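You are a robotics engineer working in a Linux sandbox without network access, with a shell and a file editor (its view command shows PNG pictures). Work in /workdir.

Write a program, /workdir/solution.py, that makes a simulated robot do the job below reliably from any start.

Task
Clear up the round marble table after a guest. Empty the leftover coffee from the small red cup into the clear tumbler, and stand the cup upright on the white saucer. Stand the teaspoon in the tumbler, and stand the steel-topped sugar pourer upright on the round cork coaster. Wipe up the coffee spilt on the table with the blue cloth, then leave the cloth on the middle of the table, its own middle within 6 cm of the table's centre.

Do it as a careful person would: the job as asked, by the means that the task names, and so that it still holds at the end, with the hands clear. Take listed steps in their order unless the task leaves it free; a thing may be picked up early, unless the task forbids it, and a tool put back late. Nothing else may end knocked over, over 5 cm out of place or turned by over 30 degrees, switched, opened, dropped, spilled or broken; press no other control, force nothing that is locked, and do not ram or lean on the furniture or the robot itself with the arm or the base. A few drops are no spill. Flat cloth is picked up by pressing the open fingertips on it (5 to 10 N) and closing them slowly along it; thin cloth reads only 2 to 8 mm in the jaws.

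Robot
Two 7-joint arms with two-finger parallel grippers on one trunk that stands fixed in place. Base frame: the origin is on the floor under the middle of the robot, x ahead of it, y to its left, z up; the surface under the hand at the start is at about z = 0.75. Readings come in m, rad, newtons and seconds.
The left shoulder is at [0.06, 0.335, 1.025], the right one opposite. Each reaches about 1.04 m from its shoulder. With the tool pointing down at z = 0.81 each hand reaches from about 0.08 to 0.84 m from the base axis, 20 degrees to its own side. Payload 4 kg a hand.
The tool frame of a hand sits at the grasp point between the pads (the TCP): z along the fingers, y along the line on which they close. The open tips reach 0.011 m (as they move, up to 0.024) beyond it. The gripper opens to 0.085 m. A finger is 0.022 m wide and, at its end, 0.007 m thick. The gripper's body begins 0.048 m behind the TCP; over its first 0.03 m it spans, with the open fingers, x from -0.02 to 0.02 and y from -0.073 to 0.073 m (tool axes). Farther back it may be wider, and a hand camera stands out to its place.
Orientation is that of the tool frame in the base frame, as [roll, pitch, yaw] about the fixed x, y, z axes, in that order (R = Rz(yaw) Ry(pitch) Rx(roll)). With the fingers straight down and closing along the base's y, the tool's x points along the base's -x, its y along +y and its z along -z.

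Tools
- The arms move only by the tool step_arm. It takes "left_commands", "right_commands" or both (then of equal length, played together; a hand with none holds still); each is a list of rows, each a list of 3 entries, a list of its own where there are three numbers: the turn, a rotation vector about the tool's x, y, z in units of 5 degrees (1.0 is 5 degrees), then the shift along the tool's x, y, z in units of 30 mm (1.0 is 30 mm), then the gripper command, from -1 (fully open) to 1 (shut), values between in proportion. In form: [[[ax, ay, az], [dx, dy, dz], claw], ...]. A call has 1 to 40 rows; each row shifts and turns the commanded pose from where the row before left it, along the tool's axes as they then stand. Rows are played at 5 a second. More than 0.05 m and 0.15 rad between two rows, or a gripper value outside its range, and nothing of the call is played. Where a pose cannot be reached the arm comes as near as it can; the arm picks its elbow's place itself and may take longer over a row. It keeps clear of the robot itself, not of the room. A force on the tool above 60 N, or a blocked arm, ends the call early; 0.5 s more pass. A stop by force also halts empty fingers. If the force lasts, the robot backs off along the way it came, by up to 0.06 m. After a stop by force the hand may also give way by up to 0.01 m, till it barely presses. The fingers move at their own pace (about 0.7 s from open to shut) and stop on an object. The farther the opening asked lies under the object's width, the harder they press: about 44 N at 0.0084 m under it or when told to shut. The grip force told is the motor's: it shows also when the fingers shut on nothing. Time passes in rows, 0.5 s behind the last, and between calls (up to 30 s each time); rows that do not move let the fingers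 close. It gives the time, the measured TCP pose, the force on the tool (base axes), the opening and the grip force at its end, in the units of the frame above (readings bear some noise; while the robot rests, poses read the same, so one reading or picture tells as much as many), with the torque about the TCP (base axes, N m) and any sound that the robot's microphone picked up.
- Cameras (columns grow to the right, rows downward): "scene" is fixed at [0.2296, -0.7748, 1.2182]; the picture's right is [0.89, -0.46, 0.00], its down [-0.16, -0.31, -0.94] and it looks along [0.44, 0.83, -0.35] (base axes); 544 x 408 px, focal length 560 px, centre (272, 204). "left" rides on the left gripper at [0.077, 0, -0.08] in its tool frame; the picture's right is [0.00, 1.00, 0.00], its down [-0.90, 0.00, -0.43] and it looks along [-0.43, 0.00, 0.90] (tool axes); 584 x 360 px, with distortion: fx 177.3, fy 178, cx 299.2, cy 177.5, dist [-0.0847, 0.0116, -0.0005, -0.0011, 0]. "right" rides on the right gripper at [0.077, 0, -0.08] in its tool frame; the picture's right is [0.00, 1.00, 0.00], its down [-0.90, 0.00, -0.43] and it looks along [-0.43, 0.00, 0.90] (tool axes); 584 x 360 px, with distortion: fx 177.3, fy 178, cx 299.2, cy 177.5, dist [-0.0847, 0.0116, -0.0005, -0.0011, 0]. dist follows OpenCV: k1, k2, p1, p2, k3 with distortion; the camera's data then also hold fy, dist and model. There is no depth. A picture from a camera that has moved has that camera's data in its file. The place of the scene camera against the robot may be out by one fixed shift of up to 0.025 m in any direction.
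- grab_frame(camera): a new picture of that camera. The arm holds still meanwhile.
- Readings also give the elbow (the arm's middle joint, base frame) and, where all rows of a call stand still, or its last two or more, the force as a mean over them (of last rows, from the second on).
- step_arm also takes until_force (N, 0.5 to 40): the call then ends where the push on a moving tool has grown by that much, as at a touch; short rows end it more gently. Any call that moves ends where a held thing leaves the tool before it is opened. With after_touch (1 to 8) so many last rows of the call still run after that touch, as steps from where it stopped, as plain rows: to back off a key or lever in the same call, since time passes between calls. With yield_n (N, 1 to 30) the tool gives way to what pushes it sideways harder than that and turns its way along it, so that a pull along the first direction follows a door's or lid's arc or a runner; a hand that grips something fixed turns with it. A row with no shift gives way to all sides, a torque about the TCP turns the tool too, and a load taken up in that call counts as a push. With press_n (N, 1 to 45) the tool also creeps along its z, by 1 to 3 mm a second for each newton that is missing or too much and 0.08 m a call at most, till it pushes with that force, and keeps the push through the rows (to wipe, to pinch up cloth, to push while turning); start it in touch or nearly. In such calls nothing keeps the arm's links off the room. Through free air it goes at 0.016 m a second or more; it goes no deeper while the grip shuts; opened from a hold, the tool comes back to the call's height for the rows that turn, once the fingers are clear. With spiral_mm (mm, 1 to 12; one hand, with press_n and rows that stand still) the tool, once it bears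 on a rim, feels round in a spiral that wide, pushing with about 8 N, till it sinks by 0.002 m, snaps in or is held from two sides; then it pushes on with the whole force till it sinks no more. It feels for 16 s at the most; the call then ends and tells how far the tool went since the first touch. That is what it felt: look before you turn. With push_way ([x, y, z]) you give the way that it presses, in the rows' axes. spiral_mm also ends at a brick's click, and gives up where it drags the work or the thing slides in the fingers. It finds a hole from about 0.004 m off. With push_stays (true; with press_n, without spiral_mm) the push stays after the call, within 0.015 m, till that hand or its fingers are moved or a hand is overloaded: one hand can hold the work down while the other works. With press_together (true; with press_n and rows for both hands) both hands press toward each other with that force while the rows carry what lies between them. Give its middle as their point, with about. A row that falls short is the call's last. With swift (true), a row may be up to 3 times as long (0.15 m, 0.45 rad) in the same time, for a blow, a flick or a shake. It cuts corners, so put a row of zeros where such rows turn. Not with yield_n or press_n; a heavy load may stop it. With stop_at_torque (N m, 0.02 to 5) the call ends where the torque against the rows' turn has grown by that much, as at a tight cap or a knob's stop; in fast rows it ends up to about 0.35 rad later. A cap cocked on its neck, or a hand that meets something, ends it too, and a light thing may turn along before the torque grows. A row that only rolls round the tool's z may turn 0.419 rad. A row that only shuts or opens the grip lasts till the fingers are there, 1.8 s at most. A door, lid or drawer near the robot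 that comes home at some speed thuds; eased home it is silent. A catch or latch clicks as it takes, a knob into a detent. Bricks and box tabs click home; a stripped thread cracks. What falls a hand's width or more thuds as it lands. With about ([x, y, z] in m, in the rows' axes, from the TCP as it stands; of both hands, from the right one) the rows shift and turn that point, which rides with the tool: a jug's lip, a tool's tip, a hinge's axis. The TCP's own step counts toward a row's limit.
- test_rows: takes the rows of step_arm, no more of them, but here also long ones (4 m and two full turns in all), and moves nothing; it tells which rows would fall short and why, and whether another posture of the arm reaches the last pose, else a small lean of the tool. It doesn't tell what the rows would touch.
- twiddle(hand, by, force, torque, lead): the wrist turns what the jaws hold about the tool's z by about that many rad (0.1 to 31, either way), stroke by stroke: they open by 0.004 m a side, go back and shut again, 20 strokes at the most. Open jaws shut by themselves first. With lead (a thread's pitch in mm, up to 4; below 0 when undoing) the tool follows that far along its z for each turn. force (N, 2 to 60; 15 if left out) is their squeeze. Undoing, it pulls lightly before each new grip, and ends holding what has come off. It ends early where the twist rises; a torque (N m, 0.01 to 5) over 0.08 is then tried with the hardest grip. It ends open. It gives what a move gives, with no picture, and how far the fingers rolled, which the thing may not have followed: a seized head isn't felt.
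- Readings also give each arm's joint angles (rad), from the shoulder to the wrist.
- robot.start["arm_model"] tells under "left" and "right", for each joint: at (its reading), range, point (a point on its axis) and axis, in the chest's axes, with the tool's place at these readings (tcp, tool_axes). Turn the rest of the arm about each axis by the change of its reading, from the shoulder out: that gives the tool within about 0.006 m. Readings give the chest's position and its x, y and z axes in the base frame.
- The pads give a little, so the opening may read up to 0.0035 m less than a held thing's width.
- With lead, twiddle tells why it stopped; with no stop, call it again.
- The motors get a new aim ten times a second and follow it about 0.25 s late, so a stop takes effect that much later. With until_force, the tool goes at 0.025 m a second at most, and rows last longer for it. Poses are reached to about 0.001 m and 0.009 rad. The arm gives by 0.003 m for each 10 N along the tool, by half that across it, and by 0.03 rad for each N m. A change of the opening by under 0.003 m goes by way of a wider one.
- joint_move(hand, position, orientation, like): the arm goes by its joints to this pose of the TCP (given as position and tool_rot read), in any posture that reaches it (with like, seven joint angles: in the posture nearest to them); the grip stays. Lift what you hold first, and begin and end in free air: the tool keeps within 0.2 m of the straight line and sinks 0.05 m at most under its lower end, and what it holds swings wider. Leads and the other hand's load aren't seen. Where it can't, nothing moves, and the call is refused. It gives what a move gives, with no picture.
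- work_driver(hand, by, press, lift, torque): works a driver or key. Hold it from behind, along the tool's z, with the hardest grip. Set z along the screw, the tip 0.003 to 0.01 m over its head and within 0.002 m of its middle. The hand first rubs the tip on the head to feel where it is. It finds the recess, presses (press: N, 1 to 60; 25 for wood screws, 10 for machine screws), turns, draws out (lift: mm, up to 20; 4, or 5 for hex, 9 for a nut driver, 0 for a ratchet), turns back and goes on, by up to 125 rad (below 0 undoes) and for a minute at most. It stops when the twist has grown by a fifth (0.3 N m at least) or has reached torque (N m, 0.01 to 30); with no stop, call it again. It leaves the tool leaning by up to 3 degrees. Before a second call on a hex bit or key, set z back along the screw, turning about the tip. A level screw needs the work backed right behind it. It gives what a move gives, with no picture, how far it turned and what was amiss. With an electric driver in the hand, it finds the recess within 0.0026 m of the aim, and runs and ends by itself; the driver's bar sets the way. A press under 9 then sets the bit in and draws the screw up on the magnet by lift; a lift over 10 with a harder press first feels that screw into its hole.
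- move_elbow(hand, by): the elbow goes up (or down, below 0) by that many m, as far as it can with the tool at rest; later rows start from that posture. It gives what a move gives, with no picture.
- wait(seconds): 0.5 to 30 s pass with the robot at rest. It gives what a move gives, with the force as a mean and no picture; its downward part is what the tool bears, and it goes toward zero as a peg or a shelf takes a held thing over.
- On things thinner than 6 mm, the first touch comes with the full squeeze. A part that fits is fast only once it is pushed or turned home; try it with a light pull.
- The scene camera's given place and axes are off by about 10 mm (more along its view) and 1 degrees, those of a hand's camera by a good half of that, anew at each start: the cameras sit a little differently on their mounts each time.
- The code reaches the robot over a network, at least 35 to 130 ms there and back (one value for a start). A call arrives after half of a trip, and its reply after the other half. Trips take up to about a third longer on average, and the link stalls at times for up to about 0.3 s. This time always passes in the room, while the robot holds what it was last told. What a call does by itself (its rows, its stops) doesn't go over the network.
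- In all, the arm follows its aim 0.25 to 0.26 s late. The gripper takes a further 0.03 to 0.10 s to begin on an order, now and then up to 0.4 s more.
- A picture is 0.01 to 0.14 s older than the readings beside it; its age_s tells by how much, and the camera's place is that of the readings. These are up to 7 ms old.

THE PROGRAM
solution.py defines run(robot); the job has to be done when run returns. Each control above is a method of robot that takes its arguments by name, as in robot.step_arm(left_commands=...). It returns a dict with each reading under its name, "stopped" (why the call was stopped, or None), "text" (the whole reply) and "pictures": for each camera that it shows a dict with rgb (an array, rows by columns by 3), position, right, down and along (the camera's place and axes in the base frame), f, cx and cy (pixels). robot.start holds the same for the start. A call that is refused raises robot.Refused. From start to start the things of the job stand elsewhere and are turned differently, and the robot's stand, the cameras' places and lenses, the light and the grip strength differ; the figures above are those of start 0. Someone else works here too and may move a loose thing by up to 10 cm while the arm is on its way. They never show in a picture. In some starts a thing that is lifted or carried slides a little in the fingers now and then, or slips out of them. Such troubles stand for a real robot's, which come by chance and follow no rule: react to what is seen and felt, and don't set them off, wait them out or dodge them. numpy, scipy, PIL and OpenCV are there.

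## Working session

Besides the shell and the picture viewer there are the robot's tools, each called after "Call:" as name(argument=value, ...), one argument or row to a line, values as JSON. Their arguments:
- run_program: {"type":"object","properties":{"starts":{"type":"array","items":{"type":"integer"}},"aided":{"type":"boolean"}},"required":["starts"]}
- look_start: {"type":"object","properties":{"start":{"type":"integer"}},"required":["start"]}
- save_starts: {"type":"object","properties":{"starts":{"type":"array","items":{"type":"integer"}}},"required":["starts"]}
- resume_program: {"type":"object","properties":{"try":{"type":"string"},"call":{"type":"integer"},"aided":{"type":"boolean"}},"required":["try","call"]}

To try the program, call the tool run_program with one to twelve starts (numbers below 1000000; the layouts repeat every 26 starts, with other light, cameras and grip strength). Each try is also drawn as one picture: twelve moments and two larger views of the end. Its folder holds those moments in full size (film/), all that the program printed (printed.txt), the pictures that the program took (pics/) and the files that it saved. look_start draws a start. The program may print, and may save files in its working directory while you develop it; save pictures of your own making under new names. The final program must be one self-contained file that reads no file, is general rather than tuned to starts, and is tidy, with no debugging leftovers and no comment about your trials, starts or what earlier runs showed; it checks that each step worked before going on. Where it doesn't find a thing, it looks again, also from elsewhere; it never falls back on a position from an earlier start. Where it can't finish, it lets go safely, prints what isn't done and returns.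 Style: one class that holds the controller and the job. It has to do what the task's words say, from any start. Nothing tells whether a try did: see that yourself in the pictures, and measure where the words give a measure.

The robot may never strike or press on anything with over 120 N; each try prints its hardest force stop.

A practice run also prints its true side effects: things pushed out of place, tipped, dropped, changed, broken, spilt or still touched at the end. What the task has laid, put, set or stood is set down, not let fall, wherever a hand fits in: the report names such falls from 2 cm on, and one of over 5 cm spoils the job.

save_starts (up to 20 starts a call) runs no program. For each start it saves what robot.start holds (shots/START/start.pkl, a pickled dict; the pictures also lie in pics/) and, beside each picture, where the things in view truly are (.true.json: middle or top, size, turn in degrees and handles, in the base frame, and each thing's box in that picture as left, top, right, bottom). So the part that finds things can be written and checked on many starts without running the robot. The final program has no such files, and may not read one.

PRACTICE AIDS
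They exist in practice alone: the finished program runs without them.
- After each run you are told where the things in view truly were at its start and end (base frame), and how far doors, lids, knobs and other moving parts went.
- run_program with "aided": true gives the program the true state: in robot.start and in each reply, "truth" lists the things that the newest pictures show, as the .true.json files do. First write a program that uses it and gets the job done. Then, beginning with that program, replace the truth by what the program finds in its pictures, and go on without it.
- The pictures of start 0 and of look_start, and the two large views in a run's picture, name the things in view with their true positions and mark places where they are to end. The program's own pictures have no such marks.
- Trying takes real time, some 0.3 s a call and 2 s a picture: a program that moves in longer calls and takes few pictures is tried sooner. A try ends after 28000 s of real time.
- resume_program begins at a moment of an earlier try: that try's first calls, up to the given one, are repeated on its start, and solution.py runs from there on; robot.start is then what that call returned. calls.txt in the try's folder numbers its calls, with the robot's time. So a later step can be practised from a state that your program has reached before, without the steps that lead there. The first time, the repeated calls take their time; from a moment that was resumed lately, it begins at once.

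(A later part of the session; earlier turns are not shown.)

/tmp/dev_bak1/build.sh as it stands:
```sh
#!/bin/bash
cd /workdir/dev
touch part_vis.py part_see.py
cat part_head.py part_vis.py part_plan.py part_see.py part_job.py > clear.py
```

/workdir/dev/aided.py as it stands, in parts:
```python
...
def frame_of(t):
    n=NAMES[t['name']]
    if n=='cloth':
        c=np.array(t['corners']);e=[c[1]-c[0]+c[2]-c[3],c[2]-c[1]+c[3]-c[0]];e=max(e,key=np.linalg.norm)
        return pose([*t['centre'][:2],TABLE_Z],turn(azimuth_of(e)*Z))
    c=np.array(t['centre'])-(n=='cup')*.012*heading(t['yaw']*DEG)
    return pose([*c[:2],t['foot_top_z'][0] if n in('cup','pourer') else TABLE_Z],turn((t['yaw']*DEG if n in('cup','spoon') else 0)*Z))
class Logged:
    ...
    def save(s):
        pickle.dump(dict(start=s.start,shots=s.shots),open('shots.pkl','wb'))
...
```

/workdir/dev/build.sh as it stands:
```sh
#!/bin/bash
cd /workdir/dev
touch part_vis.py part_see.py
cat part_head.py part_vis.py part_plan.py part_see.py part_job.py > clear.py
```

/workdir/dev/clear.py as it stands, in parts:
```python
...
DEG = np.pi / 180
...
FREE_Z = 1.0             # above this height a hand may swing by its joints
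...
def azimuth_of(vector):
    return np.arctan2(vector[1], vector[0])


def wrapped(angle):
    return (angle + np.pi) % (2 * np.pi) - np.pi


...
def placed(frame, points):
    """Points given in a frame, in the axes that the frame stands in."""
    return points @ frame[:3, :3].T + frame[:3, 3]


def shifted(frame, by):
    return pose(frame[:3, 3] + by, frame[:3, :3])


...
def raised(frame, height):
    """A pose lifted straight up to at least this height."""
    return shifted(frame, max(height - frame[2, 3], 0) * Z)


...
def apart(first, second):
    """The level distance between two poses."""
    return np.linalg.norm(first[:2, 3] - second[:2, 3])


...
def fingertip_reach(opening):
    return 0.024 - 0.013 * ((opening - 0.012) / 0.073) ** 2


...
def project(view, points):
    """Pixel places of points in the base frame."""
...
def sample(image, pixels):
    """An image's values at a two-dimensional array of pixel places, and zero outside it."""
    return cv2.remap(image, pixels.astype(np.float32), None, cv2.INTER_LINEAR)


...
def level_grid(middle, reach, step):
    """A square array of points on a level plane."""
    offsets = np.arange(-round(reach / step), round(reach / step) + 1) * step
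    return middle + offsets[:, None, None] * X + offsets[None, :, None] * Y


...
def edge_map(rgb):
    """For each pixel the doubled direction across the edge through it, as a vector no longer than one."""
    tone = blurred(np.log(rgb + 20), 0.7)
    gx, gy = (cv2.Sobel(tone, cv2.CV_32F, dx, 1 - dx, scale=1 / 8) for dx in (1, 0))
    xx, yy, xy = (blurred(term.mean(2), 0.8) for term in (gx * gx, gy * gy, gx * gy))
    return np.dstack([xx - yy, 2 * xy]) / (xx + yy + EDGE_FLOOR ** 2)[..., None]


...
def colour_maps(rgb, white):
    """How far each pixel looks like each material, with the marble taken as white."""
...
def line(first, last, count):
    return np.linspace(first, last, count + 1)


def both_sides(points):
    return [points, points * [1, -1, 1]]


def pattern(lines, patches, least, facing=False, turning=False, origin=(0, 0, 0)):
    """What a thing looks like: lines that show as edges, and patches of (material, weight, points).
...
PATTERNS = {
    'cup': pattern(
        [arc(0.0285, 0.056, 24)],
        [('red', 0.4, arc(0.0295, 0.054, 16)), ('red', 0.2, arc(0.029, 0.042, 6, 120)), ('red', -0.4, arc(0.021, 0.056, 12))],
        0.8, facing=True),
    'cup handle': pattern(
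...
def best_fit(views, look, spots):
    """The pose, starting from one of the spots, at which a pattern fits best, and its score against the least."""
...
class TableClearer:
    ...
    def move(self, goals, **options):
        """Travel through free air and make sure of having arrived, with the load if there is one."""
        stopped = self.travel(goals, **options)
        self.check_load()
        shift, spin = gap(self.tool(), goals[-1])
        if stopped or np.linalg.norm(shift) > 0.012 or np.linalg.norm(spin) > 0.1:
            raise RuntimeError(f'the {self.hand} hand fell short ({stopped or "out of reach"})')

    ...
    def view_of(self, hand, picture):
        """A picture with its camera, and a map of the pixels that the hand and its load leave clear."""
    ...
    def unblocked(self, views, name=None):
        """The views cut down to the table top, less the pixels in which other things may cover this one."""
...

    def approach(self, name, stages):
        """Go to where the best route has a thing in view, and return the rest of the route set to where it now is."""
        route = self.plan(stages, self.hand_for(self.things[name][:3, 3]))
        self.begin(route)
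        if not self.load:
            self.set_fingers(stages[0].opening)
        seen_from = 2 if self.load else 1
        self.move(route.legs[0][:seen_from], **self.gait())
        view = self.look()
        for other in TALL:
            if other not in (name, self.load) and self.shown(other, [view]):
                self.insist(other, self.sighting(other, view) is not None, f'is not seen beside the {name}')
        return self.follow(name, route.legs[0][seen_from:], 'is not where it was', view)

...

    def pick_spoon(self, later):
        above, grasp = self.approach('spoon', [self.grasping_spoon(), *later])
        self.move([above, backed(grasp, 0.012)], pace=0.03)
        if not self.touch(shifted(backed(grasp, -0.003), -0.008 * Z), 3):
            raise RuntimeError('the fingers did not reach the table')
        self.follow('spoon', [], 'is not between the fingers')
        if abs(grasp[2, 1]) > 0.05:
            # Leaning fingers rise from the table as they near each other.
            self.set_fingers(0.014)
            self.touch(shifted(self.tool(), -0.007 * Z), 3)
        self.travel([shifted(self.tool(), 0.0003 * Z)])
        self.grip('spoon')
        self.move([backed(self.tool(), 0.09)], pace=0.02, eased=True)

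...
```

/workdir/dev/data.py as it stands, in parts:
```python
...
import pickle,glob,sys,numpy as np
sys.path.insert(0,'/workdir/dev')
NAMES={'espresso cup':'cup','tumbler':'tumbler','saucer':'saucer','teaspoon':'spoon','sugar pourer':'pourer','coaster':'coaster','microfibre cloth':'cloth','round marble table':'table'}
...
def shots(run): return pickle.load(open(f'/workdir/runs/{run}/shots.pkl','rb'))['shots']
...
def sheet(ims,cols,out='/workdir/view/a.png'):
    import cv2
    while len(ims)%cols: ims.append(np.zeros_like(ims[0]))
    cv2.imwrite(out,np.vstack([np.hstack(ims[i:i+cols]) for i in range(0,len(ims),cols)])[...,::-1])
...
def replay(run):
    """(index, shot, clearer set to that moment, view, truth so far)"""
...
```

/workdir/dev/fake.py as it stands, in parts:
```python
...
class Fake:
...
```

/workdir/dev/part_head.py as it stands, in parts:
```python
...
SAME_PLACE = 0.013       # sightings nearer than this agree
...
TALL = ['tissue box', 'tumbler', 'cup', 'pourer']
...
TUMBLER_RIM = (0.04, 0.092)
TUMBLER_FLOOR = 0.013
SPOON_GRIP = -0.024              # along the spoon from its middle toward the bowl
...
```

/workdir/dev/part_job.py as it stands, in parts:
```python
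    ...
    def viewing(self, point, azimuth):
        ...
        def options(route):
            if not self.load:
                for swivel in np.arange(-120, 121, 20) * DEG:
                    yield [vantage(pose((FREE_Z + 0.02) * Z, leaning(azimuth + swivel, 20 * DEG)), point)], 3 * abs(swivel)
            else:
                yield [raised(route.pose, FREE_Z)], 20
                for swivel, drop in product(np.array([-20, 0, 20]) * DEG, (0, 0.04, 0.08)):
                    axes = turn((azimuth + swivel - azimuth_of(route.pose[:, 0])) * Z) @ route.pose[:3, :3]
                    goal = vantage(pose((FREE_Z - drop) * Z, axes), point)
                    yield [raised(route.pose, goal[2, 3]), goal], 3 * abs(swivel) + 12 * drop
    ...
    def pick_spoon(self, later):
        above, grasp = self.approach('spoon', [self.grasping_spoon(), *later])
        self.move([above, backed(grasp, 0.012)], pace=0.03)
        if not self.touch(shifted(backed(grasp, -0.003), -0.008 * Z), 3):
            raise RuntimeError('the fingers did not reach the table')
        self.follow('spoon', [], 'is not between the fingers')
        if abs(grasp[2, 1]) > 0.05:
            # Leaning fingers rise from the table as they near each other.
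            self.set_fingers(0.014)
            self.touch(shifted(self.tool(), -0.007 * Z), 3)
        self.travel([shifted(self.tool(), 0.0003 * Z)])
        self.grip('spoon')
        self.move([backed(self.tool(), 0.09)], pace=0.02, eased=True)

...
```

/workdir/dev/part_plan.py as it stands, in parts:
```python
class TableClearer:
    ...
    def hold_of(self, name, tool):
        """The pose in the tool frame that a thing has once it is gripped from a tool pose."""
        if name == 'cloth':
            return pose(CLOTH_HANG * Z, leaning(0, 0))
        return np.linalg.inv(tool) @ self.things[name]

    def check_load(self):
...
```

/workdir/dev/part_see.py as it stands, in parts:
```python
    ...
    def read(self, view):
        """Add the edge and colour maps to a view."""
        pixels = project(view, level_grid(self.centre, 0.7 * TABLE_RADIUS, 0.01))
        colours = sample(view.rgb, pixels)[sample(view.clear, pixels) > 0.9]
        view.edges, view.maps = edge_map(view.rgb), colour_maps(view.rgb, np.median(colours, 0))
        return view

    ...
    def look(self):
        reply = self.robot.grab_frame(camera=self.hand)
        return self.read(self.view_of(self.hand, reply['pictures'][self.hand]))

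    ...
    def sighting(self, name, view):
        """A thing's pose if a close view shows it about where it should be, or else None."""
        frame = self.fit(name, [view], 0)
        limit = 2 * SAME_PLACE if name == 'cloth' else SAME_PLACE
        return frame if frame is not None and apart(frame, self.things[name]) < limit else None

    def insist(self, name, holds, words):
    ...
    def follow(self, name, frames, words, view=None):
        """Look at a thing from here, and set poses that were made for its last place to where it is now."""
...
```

View /workdir/view/a.png

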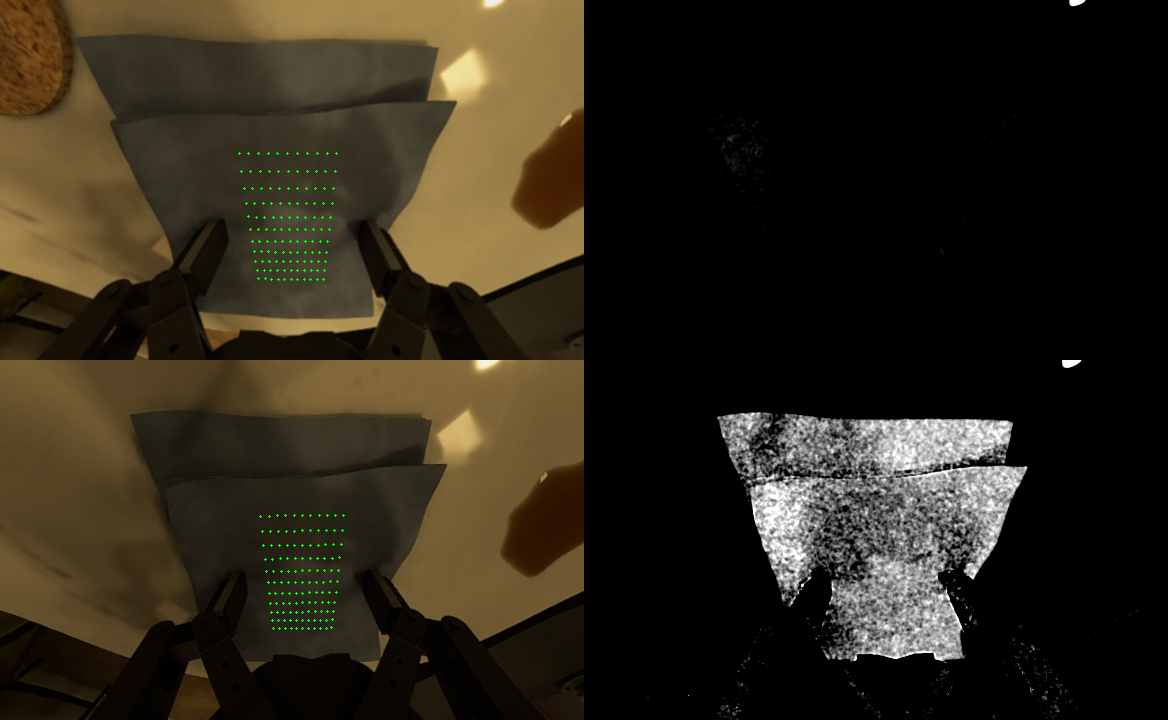

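```bash
cd /workdir && cat > /tmp/t2.py <<'E'
import sys;sys.path.insert(0,'/workdir/dev')
from data import *;from clear import *
np.set_printoptions(precision=2,suppress=True,linewidth=200)
for run in ('014_start26','014_start30'):
  out=[]
  for i,x,j,V,T in replay(run):
    v=j.view_of(x['camera'],x['pic'])
    pixels = project(v, level_grid(j.centre, 0.7 * TABLE_RADIUS, 0.01))
    c = sample(v.rgb, pixels)[sample(v.clear, pixels) > 0.9]
    a=np.median(c,0);b=np.median(c[c[:,0]>0.7*np.percentile(c[:,0],80)],0)
    if np.abs(b/a-1).max()>.06: print(run,i,x['who'][:30],len(c),a,b/a)
E
python3 /tmp/t2.py
cat > /tmp/t3.py <<'E'
import sys;sys.path.insert(0,'/workdir/dev')
from data import *;from clear import *
ims=[]
for run in ('014_start26','014_start29','014_start30','014_start35'):
  k=0
  for i,x,j,V,T in replay(run):
    if x['who'].startswith('look<follow<pick_spoon') or ('pick_spoon' in x['who'] and 'approach' not in x['who']):
        k+=1
        if k>1: continue
        v=V();u=j.unblocked([v],'spoon')[0]
        im=(v.rgb/np.percentile(v.rgb.reshape(-1,3),90,axis=0)*210*(.6+.4*u.clear[...,None])).clip(0,255).astype(np.uint8)
        P=placed(j.things['spoon'],PATTERNS['spoon'].pieces.reshape(-1,3)+PATTERNS['spoon'].origin)
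        for p in project(v,P): cv2.circle(im,tuple(int(a) for a in p),1,(0,255,0),-1)
        ims.append(cv2.resize(im[40:,150:450],None,fx=1.25,fy=1.25))
sheet(ims,4)
E
python3 /tmp/t3.py
```

```text
014_start26 1 look<look<look_at<scan 2951 [133.95 106.36  60.  ] [1.08 1.1  1.09]
014_start26 2 look<look<look_at<scan 1980 [122.8   96.88  53.83] [1.07 1.09 1.09]
014_start26 9 look<look<approach<pour 1448 [109.73  86.35  46.77] [1.1  1.12 1.12]
014_start26 11 look<look<cup_is_empty<cup_is_ 995 [119.28  93.97  50.62] [1.06 1.08 1.08]
014_start26 12 look<look<approach<lower_onto 1005 [123.77  97.27  52.56] [1.07 1.09 1.1 ]
014_start26 14 look<look<approach<pick_spoon 1678 [123.92  99.18  54.49] [1.1  1.11 1.12]
014_start26 15 look<look<follow<pick_spoon 740 [127.07 101.18  58.27] [1.17 1.2  1.15]
014_start26 17 look<look<clear_spoon 1160 [116.58  91.81  49.83] [1.05 1.06 1.06]
014_start26 18 look<look<approach<pick_round 2845 [139.57 110.72  62.08] [1.05 1.07 1.07]
014_start26 19 look<look<follow<pick_round 2633 [130.25 103.57  57.8 ] [1.06 1.08 1.09]
014_start26 20 look<look<follow<pick_round 2132 [133.77 105.87  58.94] [1.07 1.1  1.11]
014_start26 22 look<look<stand_on<clear_poure 3034 [136.08 108.95  60.53] [1.06 1.06 1.07]
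014_start26 23 look<look<approach<pick_cloth 1118 [117.91  93.79  56.  ] [1.28 1.3  1.24]
014_start26 24 look<look<cloth_is_below<cloth 579 [76.36 67.66 45.87] [2.02 1.87 1.57]
014_start26 25 look<look<look_at<look_round 1904 [132.97 105.11  58.71] [1.14 1.17 1.17]
014_start26 27 look<look<look_at<look_round 2849 [116.84  92.34  50.82] [1.09 1.1  1.12]
014_start26 28 look<look<approach<pick_cloth 1111 [113.81  89.56  53.6 ] [1.26 1.31 1.23]
014_start26 29 look<look<cloth_is_below<cloth 582 [74.75 65.84 44.45] [1.96 1.83 1.54]
014_start26 31 look<look<look_at<scan 2928 [130.99 103.81  57.96] [1.06 1.07 1.07]
014_start26 33 look<look<look_at<scan 2018 [119.09  95.6   51.62] [1.05 1.06 1.06]
014_start30 0 look<look<look_at<scan 2024 [102.02  77.87  42.49] [1.09 1.13 1.14]
014_start30 1 look<look<look_at<scan 2935 [97.39 75.94 41.01] [1.09 1.11 1.12]
014_start30 2 look<look<look_at<scan 1969 [94.96 74.84 40.57] [1.09 1.1  1.11]
014_start30 5 look<look<look_at<scan 1993 [99.47 89.22 55.09] [1.06 1.07 1.07]
014_start30 8 look<look<follow<pick_round 536 [93.39 83.55 49.52] [1.06 1.05 1.04]
014_start30 13 look<look<stand_on<clear_cup 706 [78.29 68.64 39.15] [1.05 1.05 1.07]
014_start30 17 look<look<look_at<look_round 1842 [103.13  92.71  57.24] [1.07 1.08 1.08]
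014_start30 20 look<look<follow<pick_spoon 386 [89.45 80.7  48.96] [1.07 1.07 1.08]
014_start30 25 look<look<follow<pick_spoon 385 [85.44 76.79 46.66] [1.07 1.07 1.07]
014_start30 27 look<look<clear_spoon 1881 [107.38  96.78  60.  ] [1.06 1.06 1.06]
014_start30 33 look<look<approach<pick_cloth 1190 [94.21 73.73 40.46] [1.18 1.19 1.19]
014_start30 34 look<look<cloth_is_below<cloth 619 [65.   51.91 30.63] [1.72 1.72 1.61]
014_start30 35 look<look<look_at<look_round 2019 [94.32 73.59 39.75] [1.13 1.15 1.15]
014_start30 36 look<look<look_at<look_round 2166 [99.84 79.36 43.12] [1.12 1.12 1.15]
014_start30 37 look<look<look_at<look_round 2833 [85.07 66.44 35.28] [1.05 1.06 1.06]
014_start30 38 look<look<approach<pick_cloth 1417 [100.34  80.01  43.75] [1.15 1.15 1.17]
014_start30 39 look<look<cloth_is_below<cloth 639 [73.86 57.96 33.9 ] [1.52 1.54 1.47]
014_start30 40 look<look<look_at<scan 2148 [109.06  86.54  47.03] [1.04 1.05 1.06]
014_start30 41 look<look<look_at<scan 2810 [88.8  69.2  36.62] [1.11 1.13 1.15]
014_start30 42 look<look<look_at<scan 2084 [102.75  81.7   44.81] [1.08 1.08 1.09]
```

View /workdir/view/a.png

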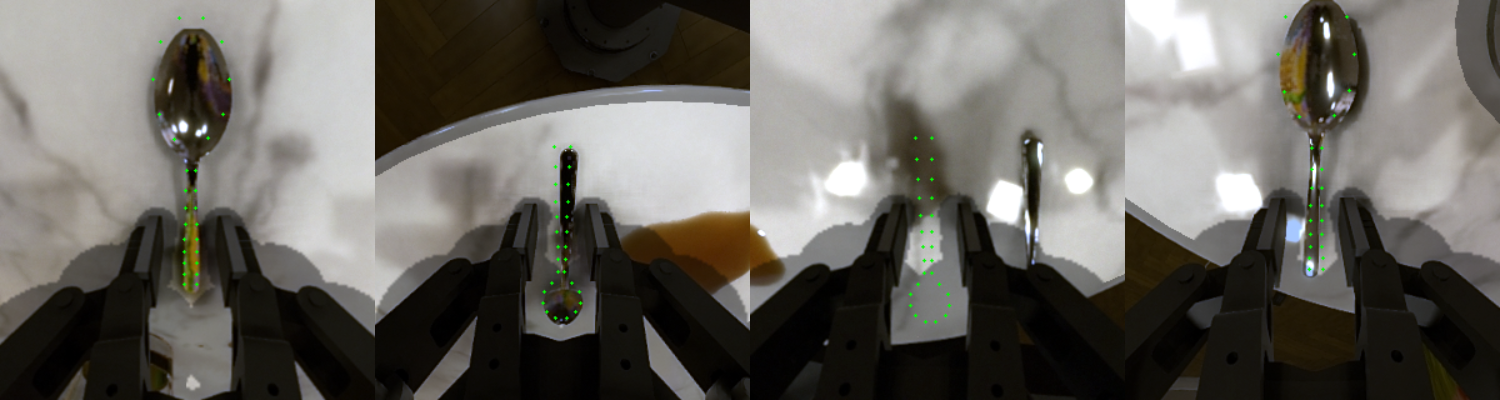

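```bash
cd /workdir && python3 - <<'E'
import re
p='dev/part_see.py';s=open(p).read()
s=s.replace("""        view.edges, view.maps = edge_map(view.rgb), colour_maps(view.rgb, np.median(colours, 0))
""","""        marble = colours[colours[:, 0] > 0.7 * np.percentile(colours[:, 0], 80)]
        view.edges, view.maps = edge_map(view.rgb), colour_maps(view.rgb, np.median(marble, 0))
""")
open(p,'w').write(s)
E
bash dev/build.sh; python3 /tmp/t1.py
cat > /tmp/t4.py <<'E'
import sys;sys.path.insert(0,'/workdir/dev')
from data import *;from clear import *
from aided import frame_of
np.set_printoptions(precision=2,suppress=True,linewidth=200)
def strip(x0,x1,y,n): return np.concatenate(both_sides(line((x0,y,0),(x1,y,0),n)))
H=pattern(
        [*both_sides(line((-0.066, 0.004, 0.003), (-0.036, 0.0035, 0.006), 5))],
        [('plain', -0.6, line((-0.066, 0, 0.003), (-0.036, 0, 0.006), 6)),
         ('plain', 0.3, np.vstack([*both_sides(line((-0.07, 0.012, 0), (-0.04, 0.012, 0), 2)), line((-0.074, 0, 0.003), (-0.08, 0, 0.003), 3)]))],
        1, turning=True, origin=(-0.066, 0, 0))
for run in sorted(r.split('/')[-2] for r in glob.glob('/workdir/runs/0*/shots.pkl') if '009' not in r):
  try:
    for i,x,j,V,T in replay(run):
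      tool=j.tool()
      if 'spoon' in j.things and not j.load and tool[2,3]<0.79 and apart(tool,j.things['spoon'])<.05:
        v=V();u=j.unblocked([v],'spoon');last=j.things['spoon'];tr=frame_of(T['spoon']);o=[]
        for P in (PATTERNS['spoon'],H):
            f,m=best_fit(u,P,level_grid(placed(last,P.origin),.012,.002).reshape(-1,3))
            o.append('%.2f %s y%.0f'%(m,((np.linalg.inv(tr)@f)[:2,3]*1e3).round(),wrapped(azimuth_of(f[:,0])-azimuth_of(tr[:,0]))/DEG))
        print(run,i,'flip' if tool[:3,0]@last[:3,0]<0 else '    ','moved %.0f'%(apart(tr,last)*1e3),o)
  except Exception as e: print(run,'ERR',repr(e)[:80])
E
python3 /tmp/t4.py
```

```text
014_start26 1.0 1.0
014_start30 0.9967901 1.0
002_start0 ERR TypeError('list indices must be integers or slices, not str')
004_start0 ERR TypeError('list indices must be integers or slices, not str')
005_start0 ERR TypeError('list indices must be integers or slices, not str')
006_start0 ERR TypeError('list indices must be integers or slices, not str')
007_start0 ERR TypeError('list indices must be integers or slices, not str')
007_start4 ERR TypeError('list indices must be integers or slices, not str')
010_start0 8      moved 0 ['1.05 [4. 5.] y8', '0.97 [18.  8.] y3']
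010_start4 8 flip moved 0 ['0.80 [-4. -2.] y1', '1.06 [ 2. -7.] y-6']
010_start5 8 flip moved 0 ['0.98 [ 2. -1.] y2', '1.25 [ 4. -4.] y-2']
010_start5 12 flip moved 0 ['0.98 [ 1. -2.] y-3', '1.26 [ 3. -2.] y-4']
010_start9 8 flip moved 0 ['1.00 [-0.  0.] y1', '1.28 [-1. -2.] y-2']
010_start9 12 flip moved 0 ['0.35 [7. 1.] y-7', '0.77 [22. -6.] y-6']
014_start26 15      moved 4 ['1.13 [1. 5.] y-2', '1.06 [-2. -1.] y-1']
014_start29 15 flip moved 4 ['0.95 [-2. -2.] y0', '1.27 [1. 2.] y2']
014_start30 15 flip moved 57 ['0.53 [-11. -62.] y-11', '0.79 [-23. -30.] y15']
014_start30 20 flip moved 3 ['0.71 [-3.  1.] y-5', '1.08 [ 1. 14.] y2']
014_start30 25 flip moved 3 ['0.67 [-7.  1.] y-7', '1.04 [-5. 18.] y6']
014_start35 15      moved 3 ['1.18 [4. 1.] y-2', '1.11 [15.  5.] y4']
```

```bash
cd /workdir && cat > /tmp/t3.py <<'E'
import sys;sys.path.insert(0,'/workdir/dev')
from data import *;from clear import *
ims=[]
for run,ks in (('014_start30',(20,25)),('010_start9',(12,)),('010_start4',(8,))):
  for i,x,j,V,T in replay(run):
    if i in ks:
        v=V();u=j.unblocked([v],'spoon')[0]
        im=(v.rgb/np.percentile(v.rgb.reshape(-1,3),90,axis=0)*210*(.6+.4*u.clear[...,None])).clip(0,255).astype(np.uint8)
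        P=placed(j.things['spoon'],PATTERNS['spoon'].pieces.reshape(-1,3)+PATTERNS['spoon'].origin)
        for p in project(v,P): cv2.circle(im,tuple(int(a) for a in p),1,(0,255,0),-1)
        ims.append(cv2.resize(im[40:,150:450],None,fx=1.25,fy=1.25))
sheet(ims,4)
E
python3 /tmp/t3.py
```

```text
(no output)
```

View /workdir/view/a.png

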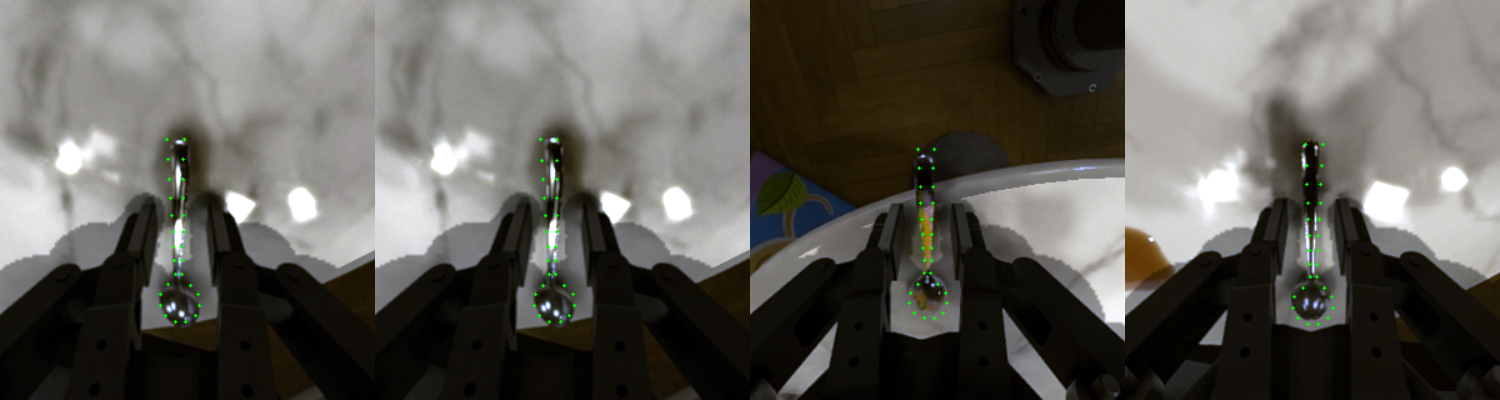

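```bash
cd /workdir && cat > /tmp/t5.py <<'E'
import sys;sys.path.insert(0,'/workdir/dev')
from data import *;from clear import *
import clear
def shade(opening):
    half, tip = opening / 2, fingertip_reach(opening)
    finger = [(0.004, half + 0.003, tip - 0.006, 0.011), (0.004, half + 0.004, tip - 0.017, 0.011),
              (0.004, half + 0.006, tip - 0.03, 0.012), (0.005, half + 0.017, tip - 0.044, 0.017),
              (0.008, 0.6 * half + 0.012, tip - 0.06, 0.014), (0.005, 0.6 * half + 0.032, tip - 0.066, 0.021),
              (0.005, 0.052, -0.075, 0.025), (0.008, 0.012, -0.079, 0.028)]
    return np.array([(x, side * y, z, radius) for x, y, z, radius in finger for side in (1, -1)])
old=clear.camera_shade
ims=[]
for fn in (old,shade):
 clear.camera_shade=fn
 for run,ks in (('014_start30',(20,1)),('014_start26',(15,)),('014_start29',(1,))):
  for i,x,j,V,T in replay(run):
    if i in ks:
        v=j.view_of(x['camera'],x['pic'])
        im=((v.rgb/np.percentile(v.rgb.reshape(-1,3),90,axis=0))**.6*210).clip(0,255).astype(np.uint8)
        cs,_=cv2.findContours(np.uint8(v.clear<.5),cv2.RETR_LIST,cv2.CHAIN_APPROX_NONE);cv2.drawContours(im,cs,-1,(0,255,0),1)
        ims.append(im[170:,110:490])
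sheet(ims,4)
E
python3 /tmp/t5.py
```

```text
(no output)
```

View /workdir/view/a.png

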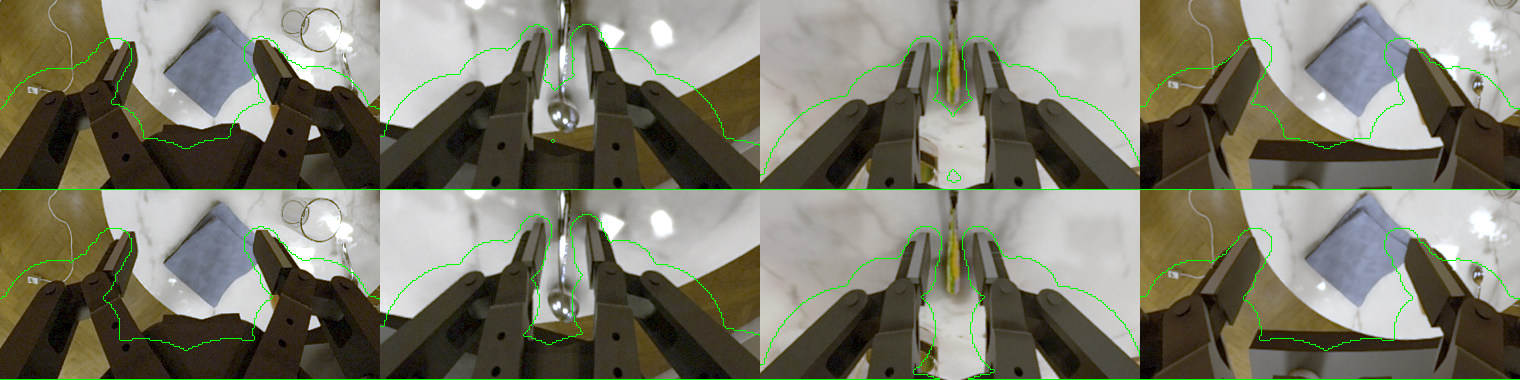

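```bash
cd /workdir && python3 - <<'E'
p='dev/part_head.py';s=open(p).read()
old=s[s.index("    finger = [(0.004, half + 0.003"):s.index("    return np.array([(x, side * y, z, radius) for x, y, z, radius in finger")]
s=s.replace(old,"""    finger = [(0.004, half + 0.003, tip - 0.006, 0.011), (0.004, half + 0.004, tip - 0.017, 0.011),
              (0.004, half + 0.006, tip - 0.03, 0.012), (0.005, half + 0.017, tip - 0.044, 0.017),
              (0.008, 0.6 * half + 0.012, tip - 0.06, 0.014), (0.005, 0.6 * half + 0.032, tip - 0.066, 0.021),
              (0.005, 0.052, -0.075, 0.025), (0.008, 0.014, -0.073, 0.028)]
""")
open(p,'w').write(s)
E
bash dev/build.sh; python3 /tmp/t4.py | grep -v ERR | cut -d, -f1
```

```text
010_start0 8      moved 0 ['1.05 [3. 5.] y9'
010_start4 8 flip moved 0 ['1.07 [-5. -2.] y1'
010_start5 8 flip moved 0 ['1.08 [10. -1.] y1'
010_start5 12 flip moved 0 ['1.15 [10. -1.] y1'
010_start9 8 flip moved 0 ['1.34 [5. 1.] y1'
010_start9 12 flip moved 0 ['0.82 [-13.   4.] y-5'
014_start26 15      moved 4 ['1.13 [1. 5.] y-2'
014_start29 15 flip moved 4 ['1.21 [13. -0.] y-1'
014_start30 15 flip moved 57 ['0.46 [-12. -64.] y-12'
014_start30 20 flip moved 3 ['0.98 [-3.  1.] y-3'
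014_start30 25 flip moved 3 ['0.99 [-7.  6.] y-3'
014_start35 15      moved 3 ['1.17 [1. 1.] y-1'
```

```bash
cd /workdir && python3 - <<'E'
p='dev/part_see.py';s=open(p).read()
s=s.replace("""        limit = 2 * SAME_PLACE if name == 'cloth' else SAME_PLACE
        return frame if frame is not None and apart(frame, self.things[name]) < limit else None
""","""        return frame if frame is not None and apart(frame, self.things[name]) < 2 * SAME_PLACE else None
""")
open(p,'w').write(s)
p='dev/part_job.py';s=open(p).read()
s=s.replace("""        self.follow('spoon', [], 'is not between the fingers')
""","""        self.insist('spoon', self.sighting('spoon', self.look()) is not None, 'is not between the fingers')
""")
open(p,'w').write(s)
p='dev/part_plan.py';s=open(p).read()
s=s.replace("""        return np.linalg.inv(tool) @ self.things[name]
""","""        hold = np.linalg.inv(tool) @ self.things[name]
        if name in TALL:
            hold[1, 3] = 0      # the fingers centre a round thing
        return hold
""")
open(p,'w').write(s)
E
sed -i 's/^TUMBLER_FLOOR = 0.013/TUMBLER_FLOOR = 0.012/' dev/part_head.py
bash dev/build.sh
cat >> dev/aided.py <<'E'
class Alarmed(Watched):
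    """Dev only: each of my own checks is made to fail once, to exercise the recovery code."""
    WHICH=[('cup','is not between the fingers'),('tumbler','is not under the lip'),('saucer','meets the cup at the wrong height'),
           ('tumbler','meets the spoon at the wrong height'),('coaster','is not where it was')]
    def insist(s,name,holds,words):
        if not hasattr(s,'used'): s.used=set()
        if (name,words) in s.WHICH and (name,words) not in s.used:
            s.used.add((name,words));holds=False
        return super().insist(name,holds,words)
def run_alarmed(robot):
    j=Alarmed(robot)
    try: j.run()
    finally: j.robot.save();print('cpu %.0f s'%time.process_time())
E
printf "import sys;sys.path.insert(0,'/workdir/dev')\nfrom aided import run_alarmed as run\n" > solution.py; cat dev/fake.py | head -80
```

```text
"""Dev only: a kinematic stand-in for the robot, to test the planner."""
import sys,pickle,copy,os,io,contextlib
sys.path.insert(0,'/workdir/dev');sys.path.insert(0,'/workdir/tools')
from aided import *
from truth import truth
class Fake:
    class Refused(Exception): pass
    def __init__(s,n,jit=0,seed=0):
        s.start=pickle.load(open(f'/workdir/shots/{n}/start.pkl','rb'));s.T=truth(n)
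        rng=np.random.default_rng(seed)
        if jit:
            C=np.array(s.T['round marble table']['top'])
            R={'espresso cup':.045,'tumbler':.04,'saucer':.075,'teaspoon':.06,'sugar pourer':.034,'coaster':.05}
            for k in ('espresso cup','teaspoon'): s.T[k]['yaw']=rng.uniform(-180,180)
            for k in rng.permutation(list(R))[:jit]:
                for _ in range(100):
                    p=np.array(s.T[k]['centre'])+rng.uniform(.03,.1)*heading(rng.uniform(0,6.3))
                    ok=np.linalg.norm((p-C)[:2])<.385-R[k] and all(np.linalg.norm((p-s.T[o]['centre'])[:2])>R[k]+R[o]+.02 for o in R if o!=k)
                    ok=ok and box_distances(p*[1,1,0],np.array([(C[0]+.247,C[1],0,.06,.115,0,1),(C[0]-.177,C[1]+.147,-.75,.09,.08,0,1),(C[0]-.28,C[1]-.045,0,0,0,.06,1)])).min()>R[k]+.02
                    if ok: s.T[k]['centre']=list(p);break
        s.start['truth']=list(s.T.values())
        s.st={k:v for k,v in s.start.items() if k not in('pictures','truth','arm_model')};s.st['text']=''
        s.arms={h:arm_chain(s.start['arm_model'][h],np.array(s.start['chest position'])) for h in SIDE}
    def put(s,h,q):
        T=forward(s.arms[h],q)[0][0];s.st=dict(s.st)
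        s.st[h+'_joint angles']=list(q[0]);s.st[h+'_position']=list(T[:3,3].round(4));s.st[h+'_tool_rot']=list(Rotation.from_matrix(T[:3,:3]).as_euler('xyz'))
    def step_arm(s,**kw):
        h='left' if 'left_commands' in kw else 'right';q=np.array([s.st[h+'_joint angles']]);T=forward(s.arms[h],q)[0][0]
        for r,d,c in kw[h+'_commands']:
            assert np.linalg.norm(d)*.03<=.05 and np.linalg.norm(r)*5*DEG<=.15 and -1<=c<=1
            T=T@pose(np.array(d)*.03,turn(np.array(r)*5*DEG));q,e=inverse(s.arms[h],q,T[None],3);q=np.clip(q,s.arms[h].low,s.arms[h].high)
        s.put(h,q);s.st['time_s']=round(s.st['time_s']+.2*len(kw[h+'_commands'])+.6,1)
        who=[sys._getframe(i).f_code.co_name for i in range(2,8)]
        s.st['stopped']='touch' if 'until_force' in kw and 'pick_round' not in who else None
        w=(1-c)/2*WIDE;s.st[h+'_gripper_width']=w if w>0 else (.008 if 'clear_spoon' in who or 'clear_spill' in who else .06)
        return s.st
    def joint_move(s,hand,position,orientation,like):
        q,e=inverse(s.arms[hand],np.array([like]),pose(np.array(position),Rotation.from_euler('xyz',orientation).as_matrix())[None],20);s.put(hand,q);s.st['time_s']+=5;s.st['stopped']=None;return s.st
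    def wait(s,seconds): return s.st
    def grab_frame(s,camera): return {'pictures':{camera:None},'truth':list(s.T.values())}
class Dry(Watched):
    wiped=False
    def look(s): return None
    def survey(s):
        s.centre=np.array(s.T['round marble table']['top'])
        for n,t in s.T.items():
            if n in NAMES.values(): s.things[n]=frame_of(t)
        s.things['tissue box']=pose(s.centre+[0.247,0,0],np.eye(3))
        a=np.linspace(0,6.28,40);s.spill=s.centre+[-.284,-.04,0]+heading(a)*[.039,.047,0];s.scan()
    def sighting(s,name,view): return s.things[name]
    def shown(s,name,views): return False
    def cloth_is_below(s): return True
    def cup_is_empty(s): return True
    def locate(s,*a): return []
    def find_spill(s,*a): s.spill=[];s.say('cloth off',np.linalg.norm(s.things['cloth'][:2,3]-s.centre[:2]).round(3))
    def spoon_stands(s,v):
        a=azimuth_of(-s.things.pop('spoon')[:,0]);s.things['standing spoon']=pose(s.things['tumbler'][:3,3]+.03*heading(a),turn(a*Z));return True
    def lower(s,above,down): s.move([above,down]);return True
    def approach(s,name,stages):
        if s.load and LOOKS: s.look_round(s.things[name][:3,3])
        return super().approach(name,stages)
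LOOKS=int(os.environ.get('LOOKS',0))
if __name__=='__main__':
    os.makedirs('/tmp/fake%d'%os.getpid(),exist_ok=True);os.chdir('/tmp/fake%d'%os.getpid())
    jit=int(sys.argv[1])
    for a in sys.argv[2:]:
        n=int(a);f=Fake(n%13,jit,n);j=Dry(f);j.run()
        print('== start',n,'time',f.st['time_s'])
        for l in open('log.txt'):
            if l.startswith('  ') and not('viewing' in l and 'FAILED' not in l and float(l.split('cost ')[1].split()[0])<4): print(l.rstrip()[:200])
```

Call:
run_program(
  starts=[32,34,36],
  aided=true,
)

```text
start 32: the program crashed; ended at 123 s after 49 calls; force stops 0; side effects: espresso cup is still touched; picture: runs/015_start32/film.png
truly, at the start (base frame, m): espresso cup middle [0.568, -0.261, 0.778], turned 135.0 degrees; tumbler middle [0.521, 0.008, 0.796], turned 135.0 degrees; saucer middle [0.729, -0.187, 0.76], turned -178.0 degrees; teaspoon middle [0.315, -0.129, 0.757], turned -50.0 degrees; sugar pourer middle [0.73, 0.375, 0.817], turned 9.0 degrees; coaster middle [0.703, 0.139, 0.753], turned 45.0 degrees; microfibre cloth middle [0.426, 0.197, 0.757]; round marble table top [0.603, 0.05, 0.75], turned -90.0 degrees
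truly, at the end (base frame, m): espresso cup middle [0.555, -0.034, 0.989], turned -75.0 degrees; tumbler middle [0.521, 0.008, 0.796], turned 135.0 degrees; saucer middle [0.729, -0.187, 0.76], turned -178.0 degrees; teaspoon middle [0.315, -0.129, 0.757], turned -50.0 degrees; sugar pourer middle [0.73, 0.375, 0.817], turned 9.0 degrees; coaster middle [0.703, 0.139, 0.753], turned 45.0 degrees; microfibre cloth middle [0.426, 0.197, 0.757]; round marble table top [0.603, 0.05, 0.75], turned -90.0 degrees; bamboo lid middle [0.85, 0.05, 0.834], turned -90.0 degrees; tissue middle [0.846, 0.05, 0.818]; tissue box middle [0.85, 0.05, 0.791], turned -90.0 degrees
Trouble: the cup is not between the fingers.
Trouble: the tumbler is not under the lip.
cpu 40 s
Traceback (most recent call last):
  File "/workdir/dev/aided.py", line 118, in run_alarmed
    try: j.run()
         ~~~~~^^
  File "/workdir/dev/clear.py", line 1326, in run
    self.safely(self.attempt, errand)
    ~~~~~~~~~~~^^^^^^^^^^^^^^^^^^^^^^
  File "/workdir/dev/aided.py", line 102, in safely
    return super().safely(wrap,*a)
           ~~~~~~~~~~~~~~^^^^^^^^^
  File "/workdir/dev/clear.py", line 1289, in safely
    step(*arguments)
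    ~~~~^^^^^^^^^^^^
  File "/workdir/dev/aided.py", line 100, in wrap
    try: step(*a)
         ~~~~^^^^
  File "/workdir/dev/clear.py", line 1306, in attempt
    self.seek(name)
    ~~~~~~~~~^^^^^^
  File "/workdir/dev/clear.py", line 890, in seek
    if name in self.things and shows(self.look_round(self.things[name][:3, 3])):
                                     ~~~~~~~~~~~~~~~^^^^^^^^^^^^^^^^^^^^^^^^^^
  File "/workdir/dev/clear.py", line 792, in look_round
    views = [self.look_at(point, azimuth_of(home[:, 0]) + swivel * DEG, self.hand) for swivel in (0, -20, 20)]
             ~~~~~~~~~~~~^^^^^^^^^^^^^^^^^^^^^^^^^^^^^^^^^^^^^^^^^^^^^^^^^^^^^^^^^
  File "/workdir/dev/clear.py", line 782, in look_at
    route = self.plan([self.viewing(point, azimuth)], hand)
  File "/workdir/dev/aided.py", line 47, in plan
    try: r=super().plan(stages,near)
           ~~~~~~~~~~~~^^^^^^^^^^^^^
  File "/workdir/dev/clear.py", line 702, in plan
    route = self.search(hand, stages)
  File "/workdir/dev/clear.py", line 693, in search
    self.rate(hand, routes, stage)
    ~~~~~~~~~^^^^^^^^^^^^^^^^^^^^^
  File "/workdir/dev/clear.py", line 642, in rate
    frames = np.array([[route.pose, *route.legs[-1]] for route in routes])
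ValueError: setting an array element with a sequence. The requested array has an inhomogeneous shape after 1 dimensions. The detected shape was (10,) + inhomogeneous part.

start 34: the program crashed; ended at 121 s after 48 calls; force stops 0; side effects: espresso cup is still touched; picture: runs/015_start34/film.png
truly, at the start (base frame, m): espresso cup middle [0.575, -0.229, 0.778], turned 4.0 degrees; tumbler middle [0.537, 0.004, 0.796], turned 20.0 degrees; saucer middle [0.867, -0.172, 0.76], turned 9.0 degrees; teaspoon middle [0.447, -0.17, 0.757], turned -19.0 degrees; sugar pourer middle [0.642, 0.318, 0.817], turned -172.0 degrees; coaster middle [0.769, 0.322, 0.753], turned -132.0 degrees; microfibre cloth middle [0.476, 0.197, 0.757]; round marble table top [0.653, 0.05, 0.75], turned -90.0 degrees
truly, at the end (base frame, m): espresso cup middle [0.527, 0.037, 0.988], turned 4.0 degrees; tumbler middle [0.537, 0.004, 0.796], turned 20.0 degrees; saucer middle [0.867, -0.172, 0.76], turned 9.0 degrees; teaspoon middle [0.447, -0.17, 0.757], turned -19.0 degrees; sugar pourer middle [0.642, 0.318, 0.817], turned -172.0 degrees; coaster middle [0.769, 0.322, 0.753], turned -132.0 degrees; microfibre cloth middle [0.476, 0.197, 0.757]; round marble table top [0.653, 0.05, 0.75], turned -90.0 degrees; bamboo lid middle [0.9, 0.05, 0.834], turned -90.0 degrees; tissue middle [0.896, 0.05, 0.818]; tissue box middle [0.9, 0.05, 0.791], turned -90.0 degrees
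Trouble: the cup is not between the fingers.
Trouble: the tumbler is not under the lip.
cpu 37 s
Traceback (most recent call last):
  File "/workdir/dev/aided.py", line 118, in run_alarmed
    try: j.run()
         ~~~~~^^
  File "/workdir/dev/clear.py", line 1326, in run
    self.safely(self.attempt, errand)
    ~~~~~~~~~~~^^^^^^^^^^^^^^^^^^^^^^
  File "/workdir/dev/aided.py", line 102, in safely
    return super().safely(wrap,*a)
           ~~~~~~~~~~~~~~^^^^^^^^^
  File "/workdir/dev/clear.py", line 1289, in safely
    step(*arguments)
    ~~~~^^^^^^^^^^^^
  File "/workdir/dev/aided.py", line 100, in wrap
    try: step(*a)
         ~~~~^^^^
  File "/workdir/dev/clear.py", line 1306, in attempt
    self.seek(name)
    ~~~~~~~~~^^^^^^
  File "/workdir/dev/clear.py", line 890, in seek
    if name in self.things and shows(self.look_round(self.things[name][:3, 3])):
                                     ~~~~~~~~~~~~~~~^^^^^^^^^^^^^^^^^^^^^^^^^^
  File "/workdir/dev/clear.py", line 792, in look_round
    views = [self.look_at(point, azimuth_of(home[:, 0]) + swivel * DEG, self.hand) for swivel in (0, -20, 20)]
             ~~~~~~~~~~~~^^^^^^^^^^^^^^^^^^^^^^^^^^^^^^^^^^^^^^^^^^^^^^^^^^^^^^^^^
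  File "/workdir/dev/clear.py", line 782, in look_at
    route = self.plan([self.viewing(point, azimuth)], hand)
  File "/workdir/dev/aided.py", line 47, in plan
    try: r=super().plan(stages,near)
           ~~~~~~~~~~~~^^^^^^^^^^^^^
  File "/workdir/dev/clear.py", line 702, in plan
    route = self.search(hand, stages)
  File "/workdir/dev/clear.py", line 693, in search
    self.rate(hand, routes, stage)
    ~~~~~~~~~^^^^^^^^^^^^^^^^^^^^^
  File "/workdir/dev/clear.py", line 642, in rate
    frames = np.array([[route.pose, *route.legs[-1]] for route in routes])
ValueError: setting an array element with a sequence. The requested array has an inhomogeneous shape after 1 dimensions. The detected shape was (10,) + inhomogeneous part.

start 36: the program crashed; ended at 121 s after 47 calls; force stops 0; side effects: espresso cup is still touched; picture: runs/015_start36/film.png
truly, at the start (base frame, m): espresso cup middle [0.604, -0.341, 0.778], turned -104.0 degrees; tumbler middle [0.443, -0.257, 0.796], turned 123.0 degrees; saucer middle [0.759, -0.217, 0.76], turned 165.0 degrees; teaspoon middle [0.471, -0.066, 0.757], turned 68.0 degrees; sugar pourer middle [0.721, 0.255, 0.817], turned -50.0 degrees; coaster middle [0.867, 0.21, 0.753], turned -11.0 degrees; microfibre cloth middle [0.426, 0.147, 0.757]; round marble table top [0.603, 0.0, 0.75], turned -90.0 degrees
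truly, at the end (base frame, m): espresso cup middle [0.451, -0.313, 0.99], turned -80.0 degrees; tumbler middle [0.443, -0.257, 0.796], turned 123.0 degrees; saucer middle [0.759, -0.217, 0.76], turned 165.0 degrees; teaspoon middle [0.471, -0.066, 0.757], turned 68.0 degrees; sugar pourer middle [0.721, 0.255, 0.817], turned -50.0 degrees; coaster middle [0.867, 0.21, 0.753], turned -11.0 degrees; microfibre cloth middle [0.426, 0.147, 0.757]; round marble table top [0.603, 0.0, 0.75], turned -90.0 degrees
Trouble: the cup is not between the fingers.
Trouble: the tumbler is not under the lip.
cpu 36 s
Traceback (most recent call last):
  File "/workdir/dev/aided.py", line 118, in run_alarmed
    try: j.run()
         ~~~~~^^
  File "/workdir/dev/clear.py", line 1326, in run
    self.safely(self.attempt, errand)
    ~~~~~~~~~~~^^^^^^^^^^^^^^^^^^^^^^
  File "/workdir/dev/aided.py", line 102, in safely
    return super().safely(wrap,*a)
           ~~~~~~~~~~~~~~^^^^^^^^^
  File "/workdir/dev/clear.py", line 1289, in safely
    step(*arguments)
    ~~~~^^^^^^^^^^^^
  File "/workdir/dev/aided.py", line 100, in wrap
    try: step(*a)
         ~~~~^^^^
  File "/workdir/dev/clear.py", line 1306, in attempt
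    self.seek(name)
    ~~~~~~~~~^^^^^^
  File "/workdir/dev/clear.py", line 890, in seek
    if name in self.things and shows(self.look_round(self.things[name][:3, 3])):
                                     ~~~~~~~~~~~~~~~^^^^^^^^^^^^^^^^^^^^^^^^^^
  File "/workdir/dev/clear.py", line 792, in look_round
    views = [self.look_at(point, azimuth_of(home[:, 0]) + swivel * DEG, self.hand) for swivel in (0, -20, 20)]
             ~~~~~~~~~~~~^^^^^^^^^^^^^^^^^^^^^^^^^^^^^^^^^^^^^^^^^^^^^^^^^^^^^^^^^
  File "/workdir/dev/clear.py", line 782, in look_at
    route = self.plan([self.viewing(point, azimuth)], hand)
  File "/workdir/dev/aided.py", line 47, in plan
    try: r=super().plan(stages,near)
           ~~~~~~~~~~~~^^^^^^^^^^^^^
  File "/workdir/dev/clear.py", line 702, in plan
    route = self.search(hand, stages)
  File "/workdir/dev/clear.py", line 693, in search
    self.rate(hand, routes, stage)
    ~~~~~~~~~^^^^^^^^^^^^^^^^^^^^^
  File "/workdir/dev/clear.py", line 642, in rate
    frames = np.array([[route.pose, *route.legs[-1]] for route in routes])
ValueError: setting an array element with a sequence. The requested array has an inhomogeneous shape after 1 dimensions. The detected shape was (10,) + inhomogeneous part.
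```

```bash
cd /workdir && python3 - <<'E'
p='dev/part_job.py';s=open(p).read()
s=s.replace("yield [raised(route.pose, FREE_Z)], 20","yield [route.pose, raised(route.pose, FREE_Z)], 20")
open(p,'w').write(s)
E
bash dev/build.sh
cat > dev/fuzz.py <<'E'
"""Dev only: the kinematic stand-in with checks that fail at random."""
from fake import *
import traceback
class Fuzz(Dry):
    def bad(s,p,what):
        if s.rng.random()<p*P: s.events.append(what);return True
        return False
    def sighting(s,name,view): return None if s.bad(.12,'see '+name) else s.things[name]
    def cloth_is_below(s): return not s.bad(.15,'below')
    def cup_is_empty(s): return not s.bad(.15,'empty')
    def locate(s,views,wanted):
        missing=[]
        for n in wanted:
            if s.bad(.15,'locate '+n): missing.append(n)
            elif n not in s.things: s.things[n]=s.lost[n]
            s.lost[n]=s.things.get(n,s.lost.get(n))
        return missing
    def spoon_stands(s,v):
        if 'spoon' not in s.things or apart(s.things['spoon'],s.things['tumbler'])>.05 or s.bad(.15,'stands'): return False
        return super().spoon_stands(v)
    def lower(s,above,down):
        s.move([above,shifted(down,(.012 if s.bad(.15,'height') else 0)*Z)]);return not s.bad(.05,'no contact')
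    def check_load(s):
        if s.load in('spoon','cloth') and s.bad(.04,'slip '+s.load): s.state=dict(s.state);s.state[s.hand+'_gripper_width']=0
        super().check_load()
    def survey(s): super().survey();s.lost=dict(s.things)
    def find_spill(s,*a):
        if not s.bad(.2,'wet'): s.spill=[]
P=float(os.environ.get('P',1))
os.makedirs('/tmp/fake%d'%os.getpid(),exist_ok=True);os.chdir('/tmp/fake%d'%os.getpid())
for a in sys.argv[2:]:
    n=int(a);f=Fake(n%13,int(sys.argv[1]),n);j=Fuzz(f);j.rng=np.random.default_rng(n);j.events=[];out=io.StringIO()
    try:
        with contextlib.redirect_stdout(out): j.run()
    except Exception: print(n,'CRASH',traceback.format_exc()[-700:])
    L=out.getvalue().strip().split('\n');fails=[l.split('FAILED')[1].strip() for l in open('log.txt') if 'FAILED' in l]
    print(n,L[-1][:90],'| held' if j.load else '',j.events if 'cleared' not in L[-1] else len(j.events),sorted(set(fails)) or '',[l for l in set(L[:-1]) if 'short' in l] or '',flush=True)
E
nproc; export OMP_NUM_THREADS=1; cd dev; for k in 0 1 2 3; do (timeout 560 python3 fuzz.py 0 $(seq $((k*7)) $((k*7+6))) > /tmp/fz$k.txt 2>&1 &) ; done; sleep 240; cat /tmp/fz?.txt | sed "s/'//g" | cut -c1-330
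```

```text
2
0 The table is cleared.  7  
1 The table is cleared.  5 ["[viewing]"] 
7 The table is cleared.  6  
8 The table is cleared.  2  
14 The table is cleared.  3  
15 The table is cleared.  6  
21 The table is cleared.  9  
22 The table is cleared.  6  
```

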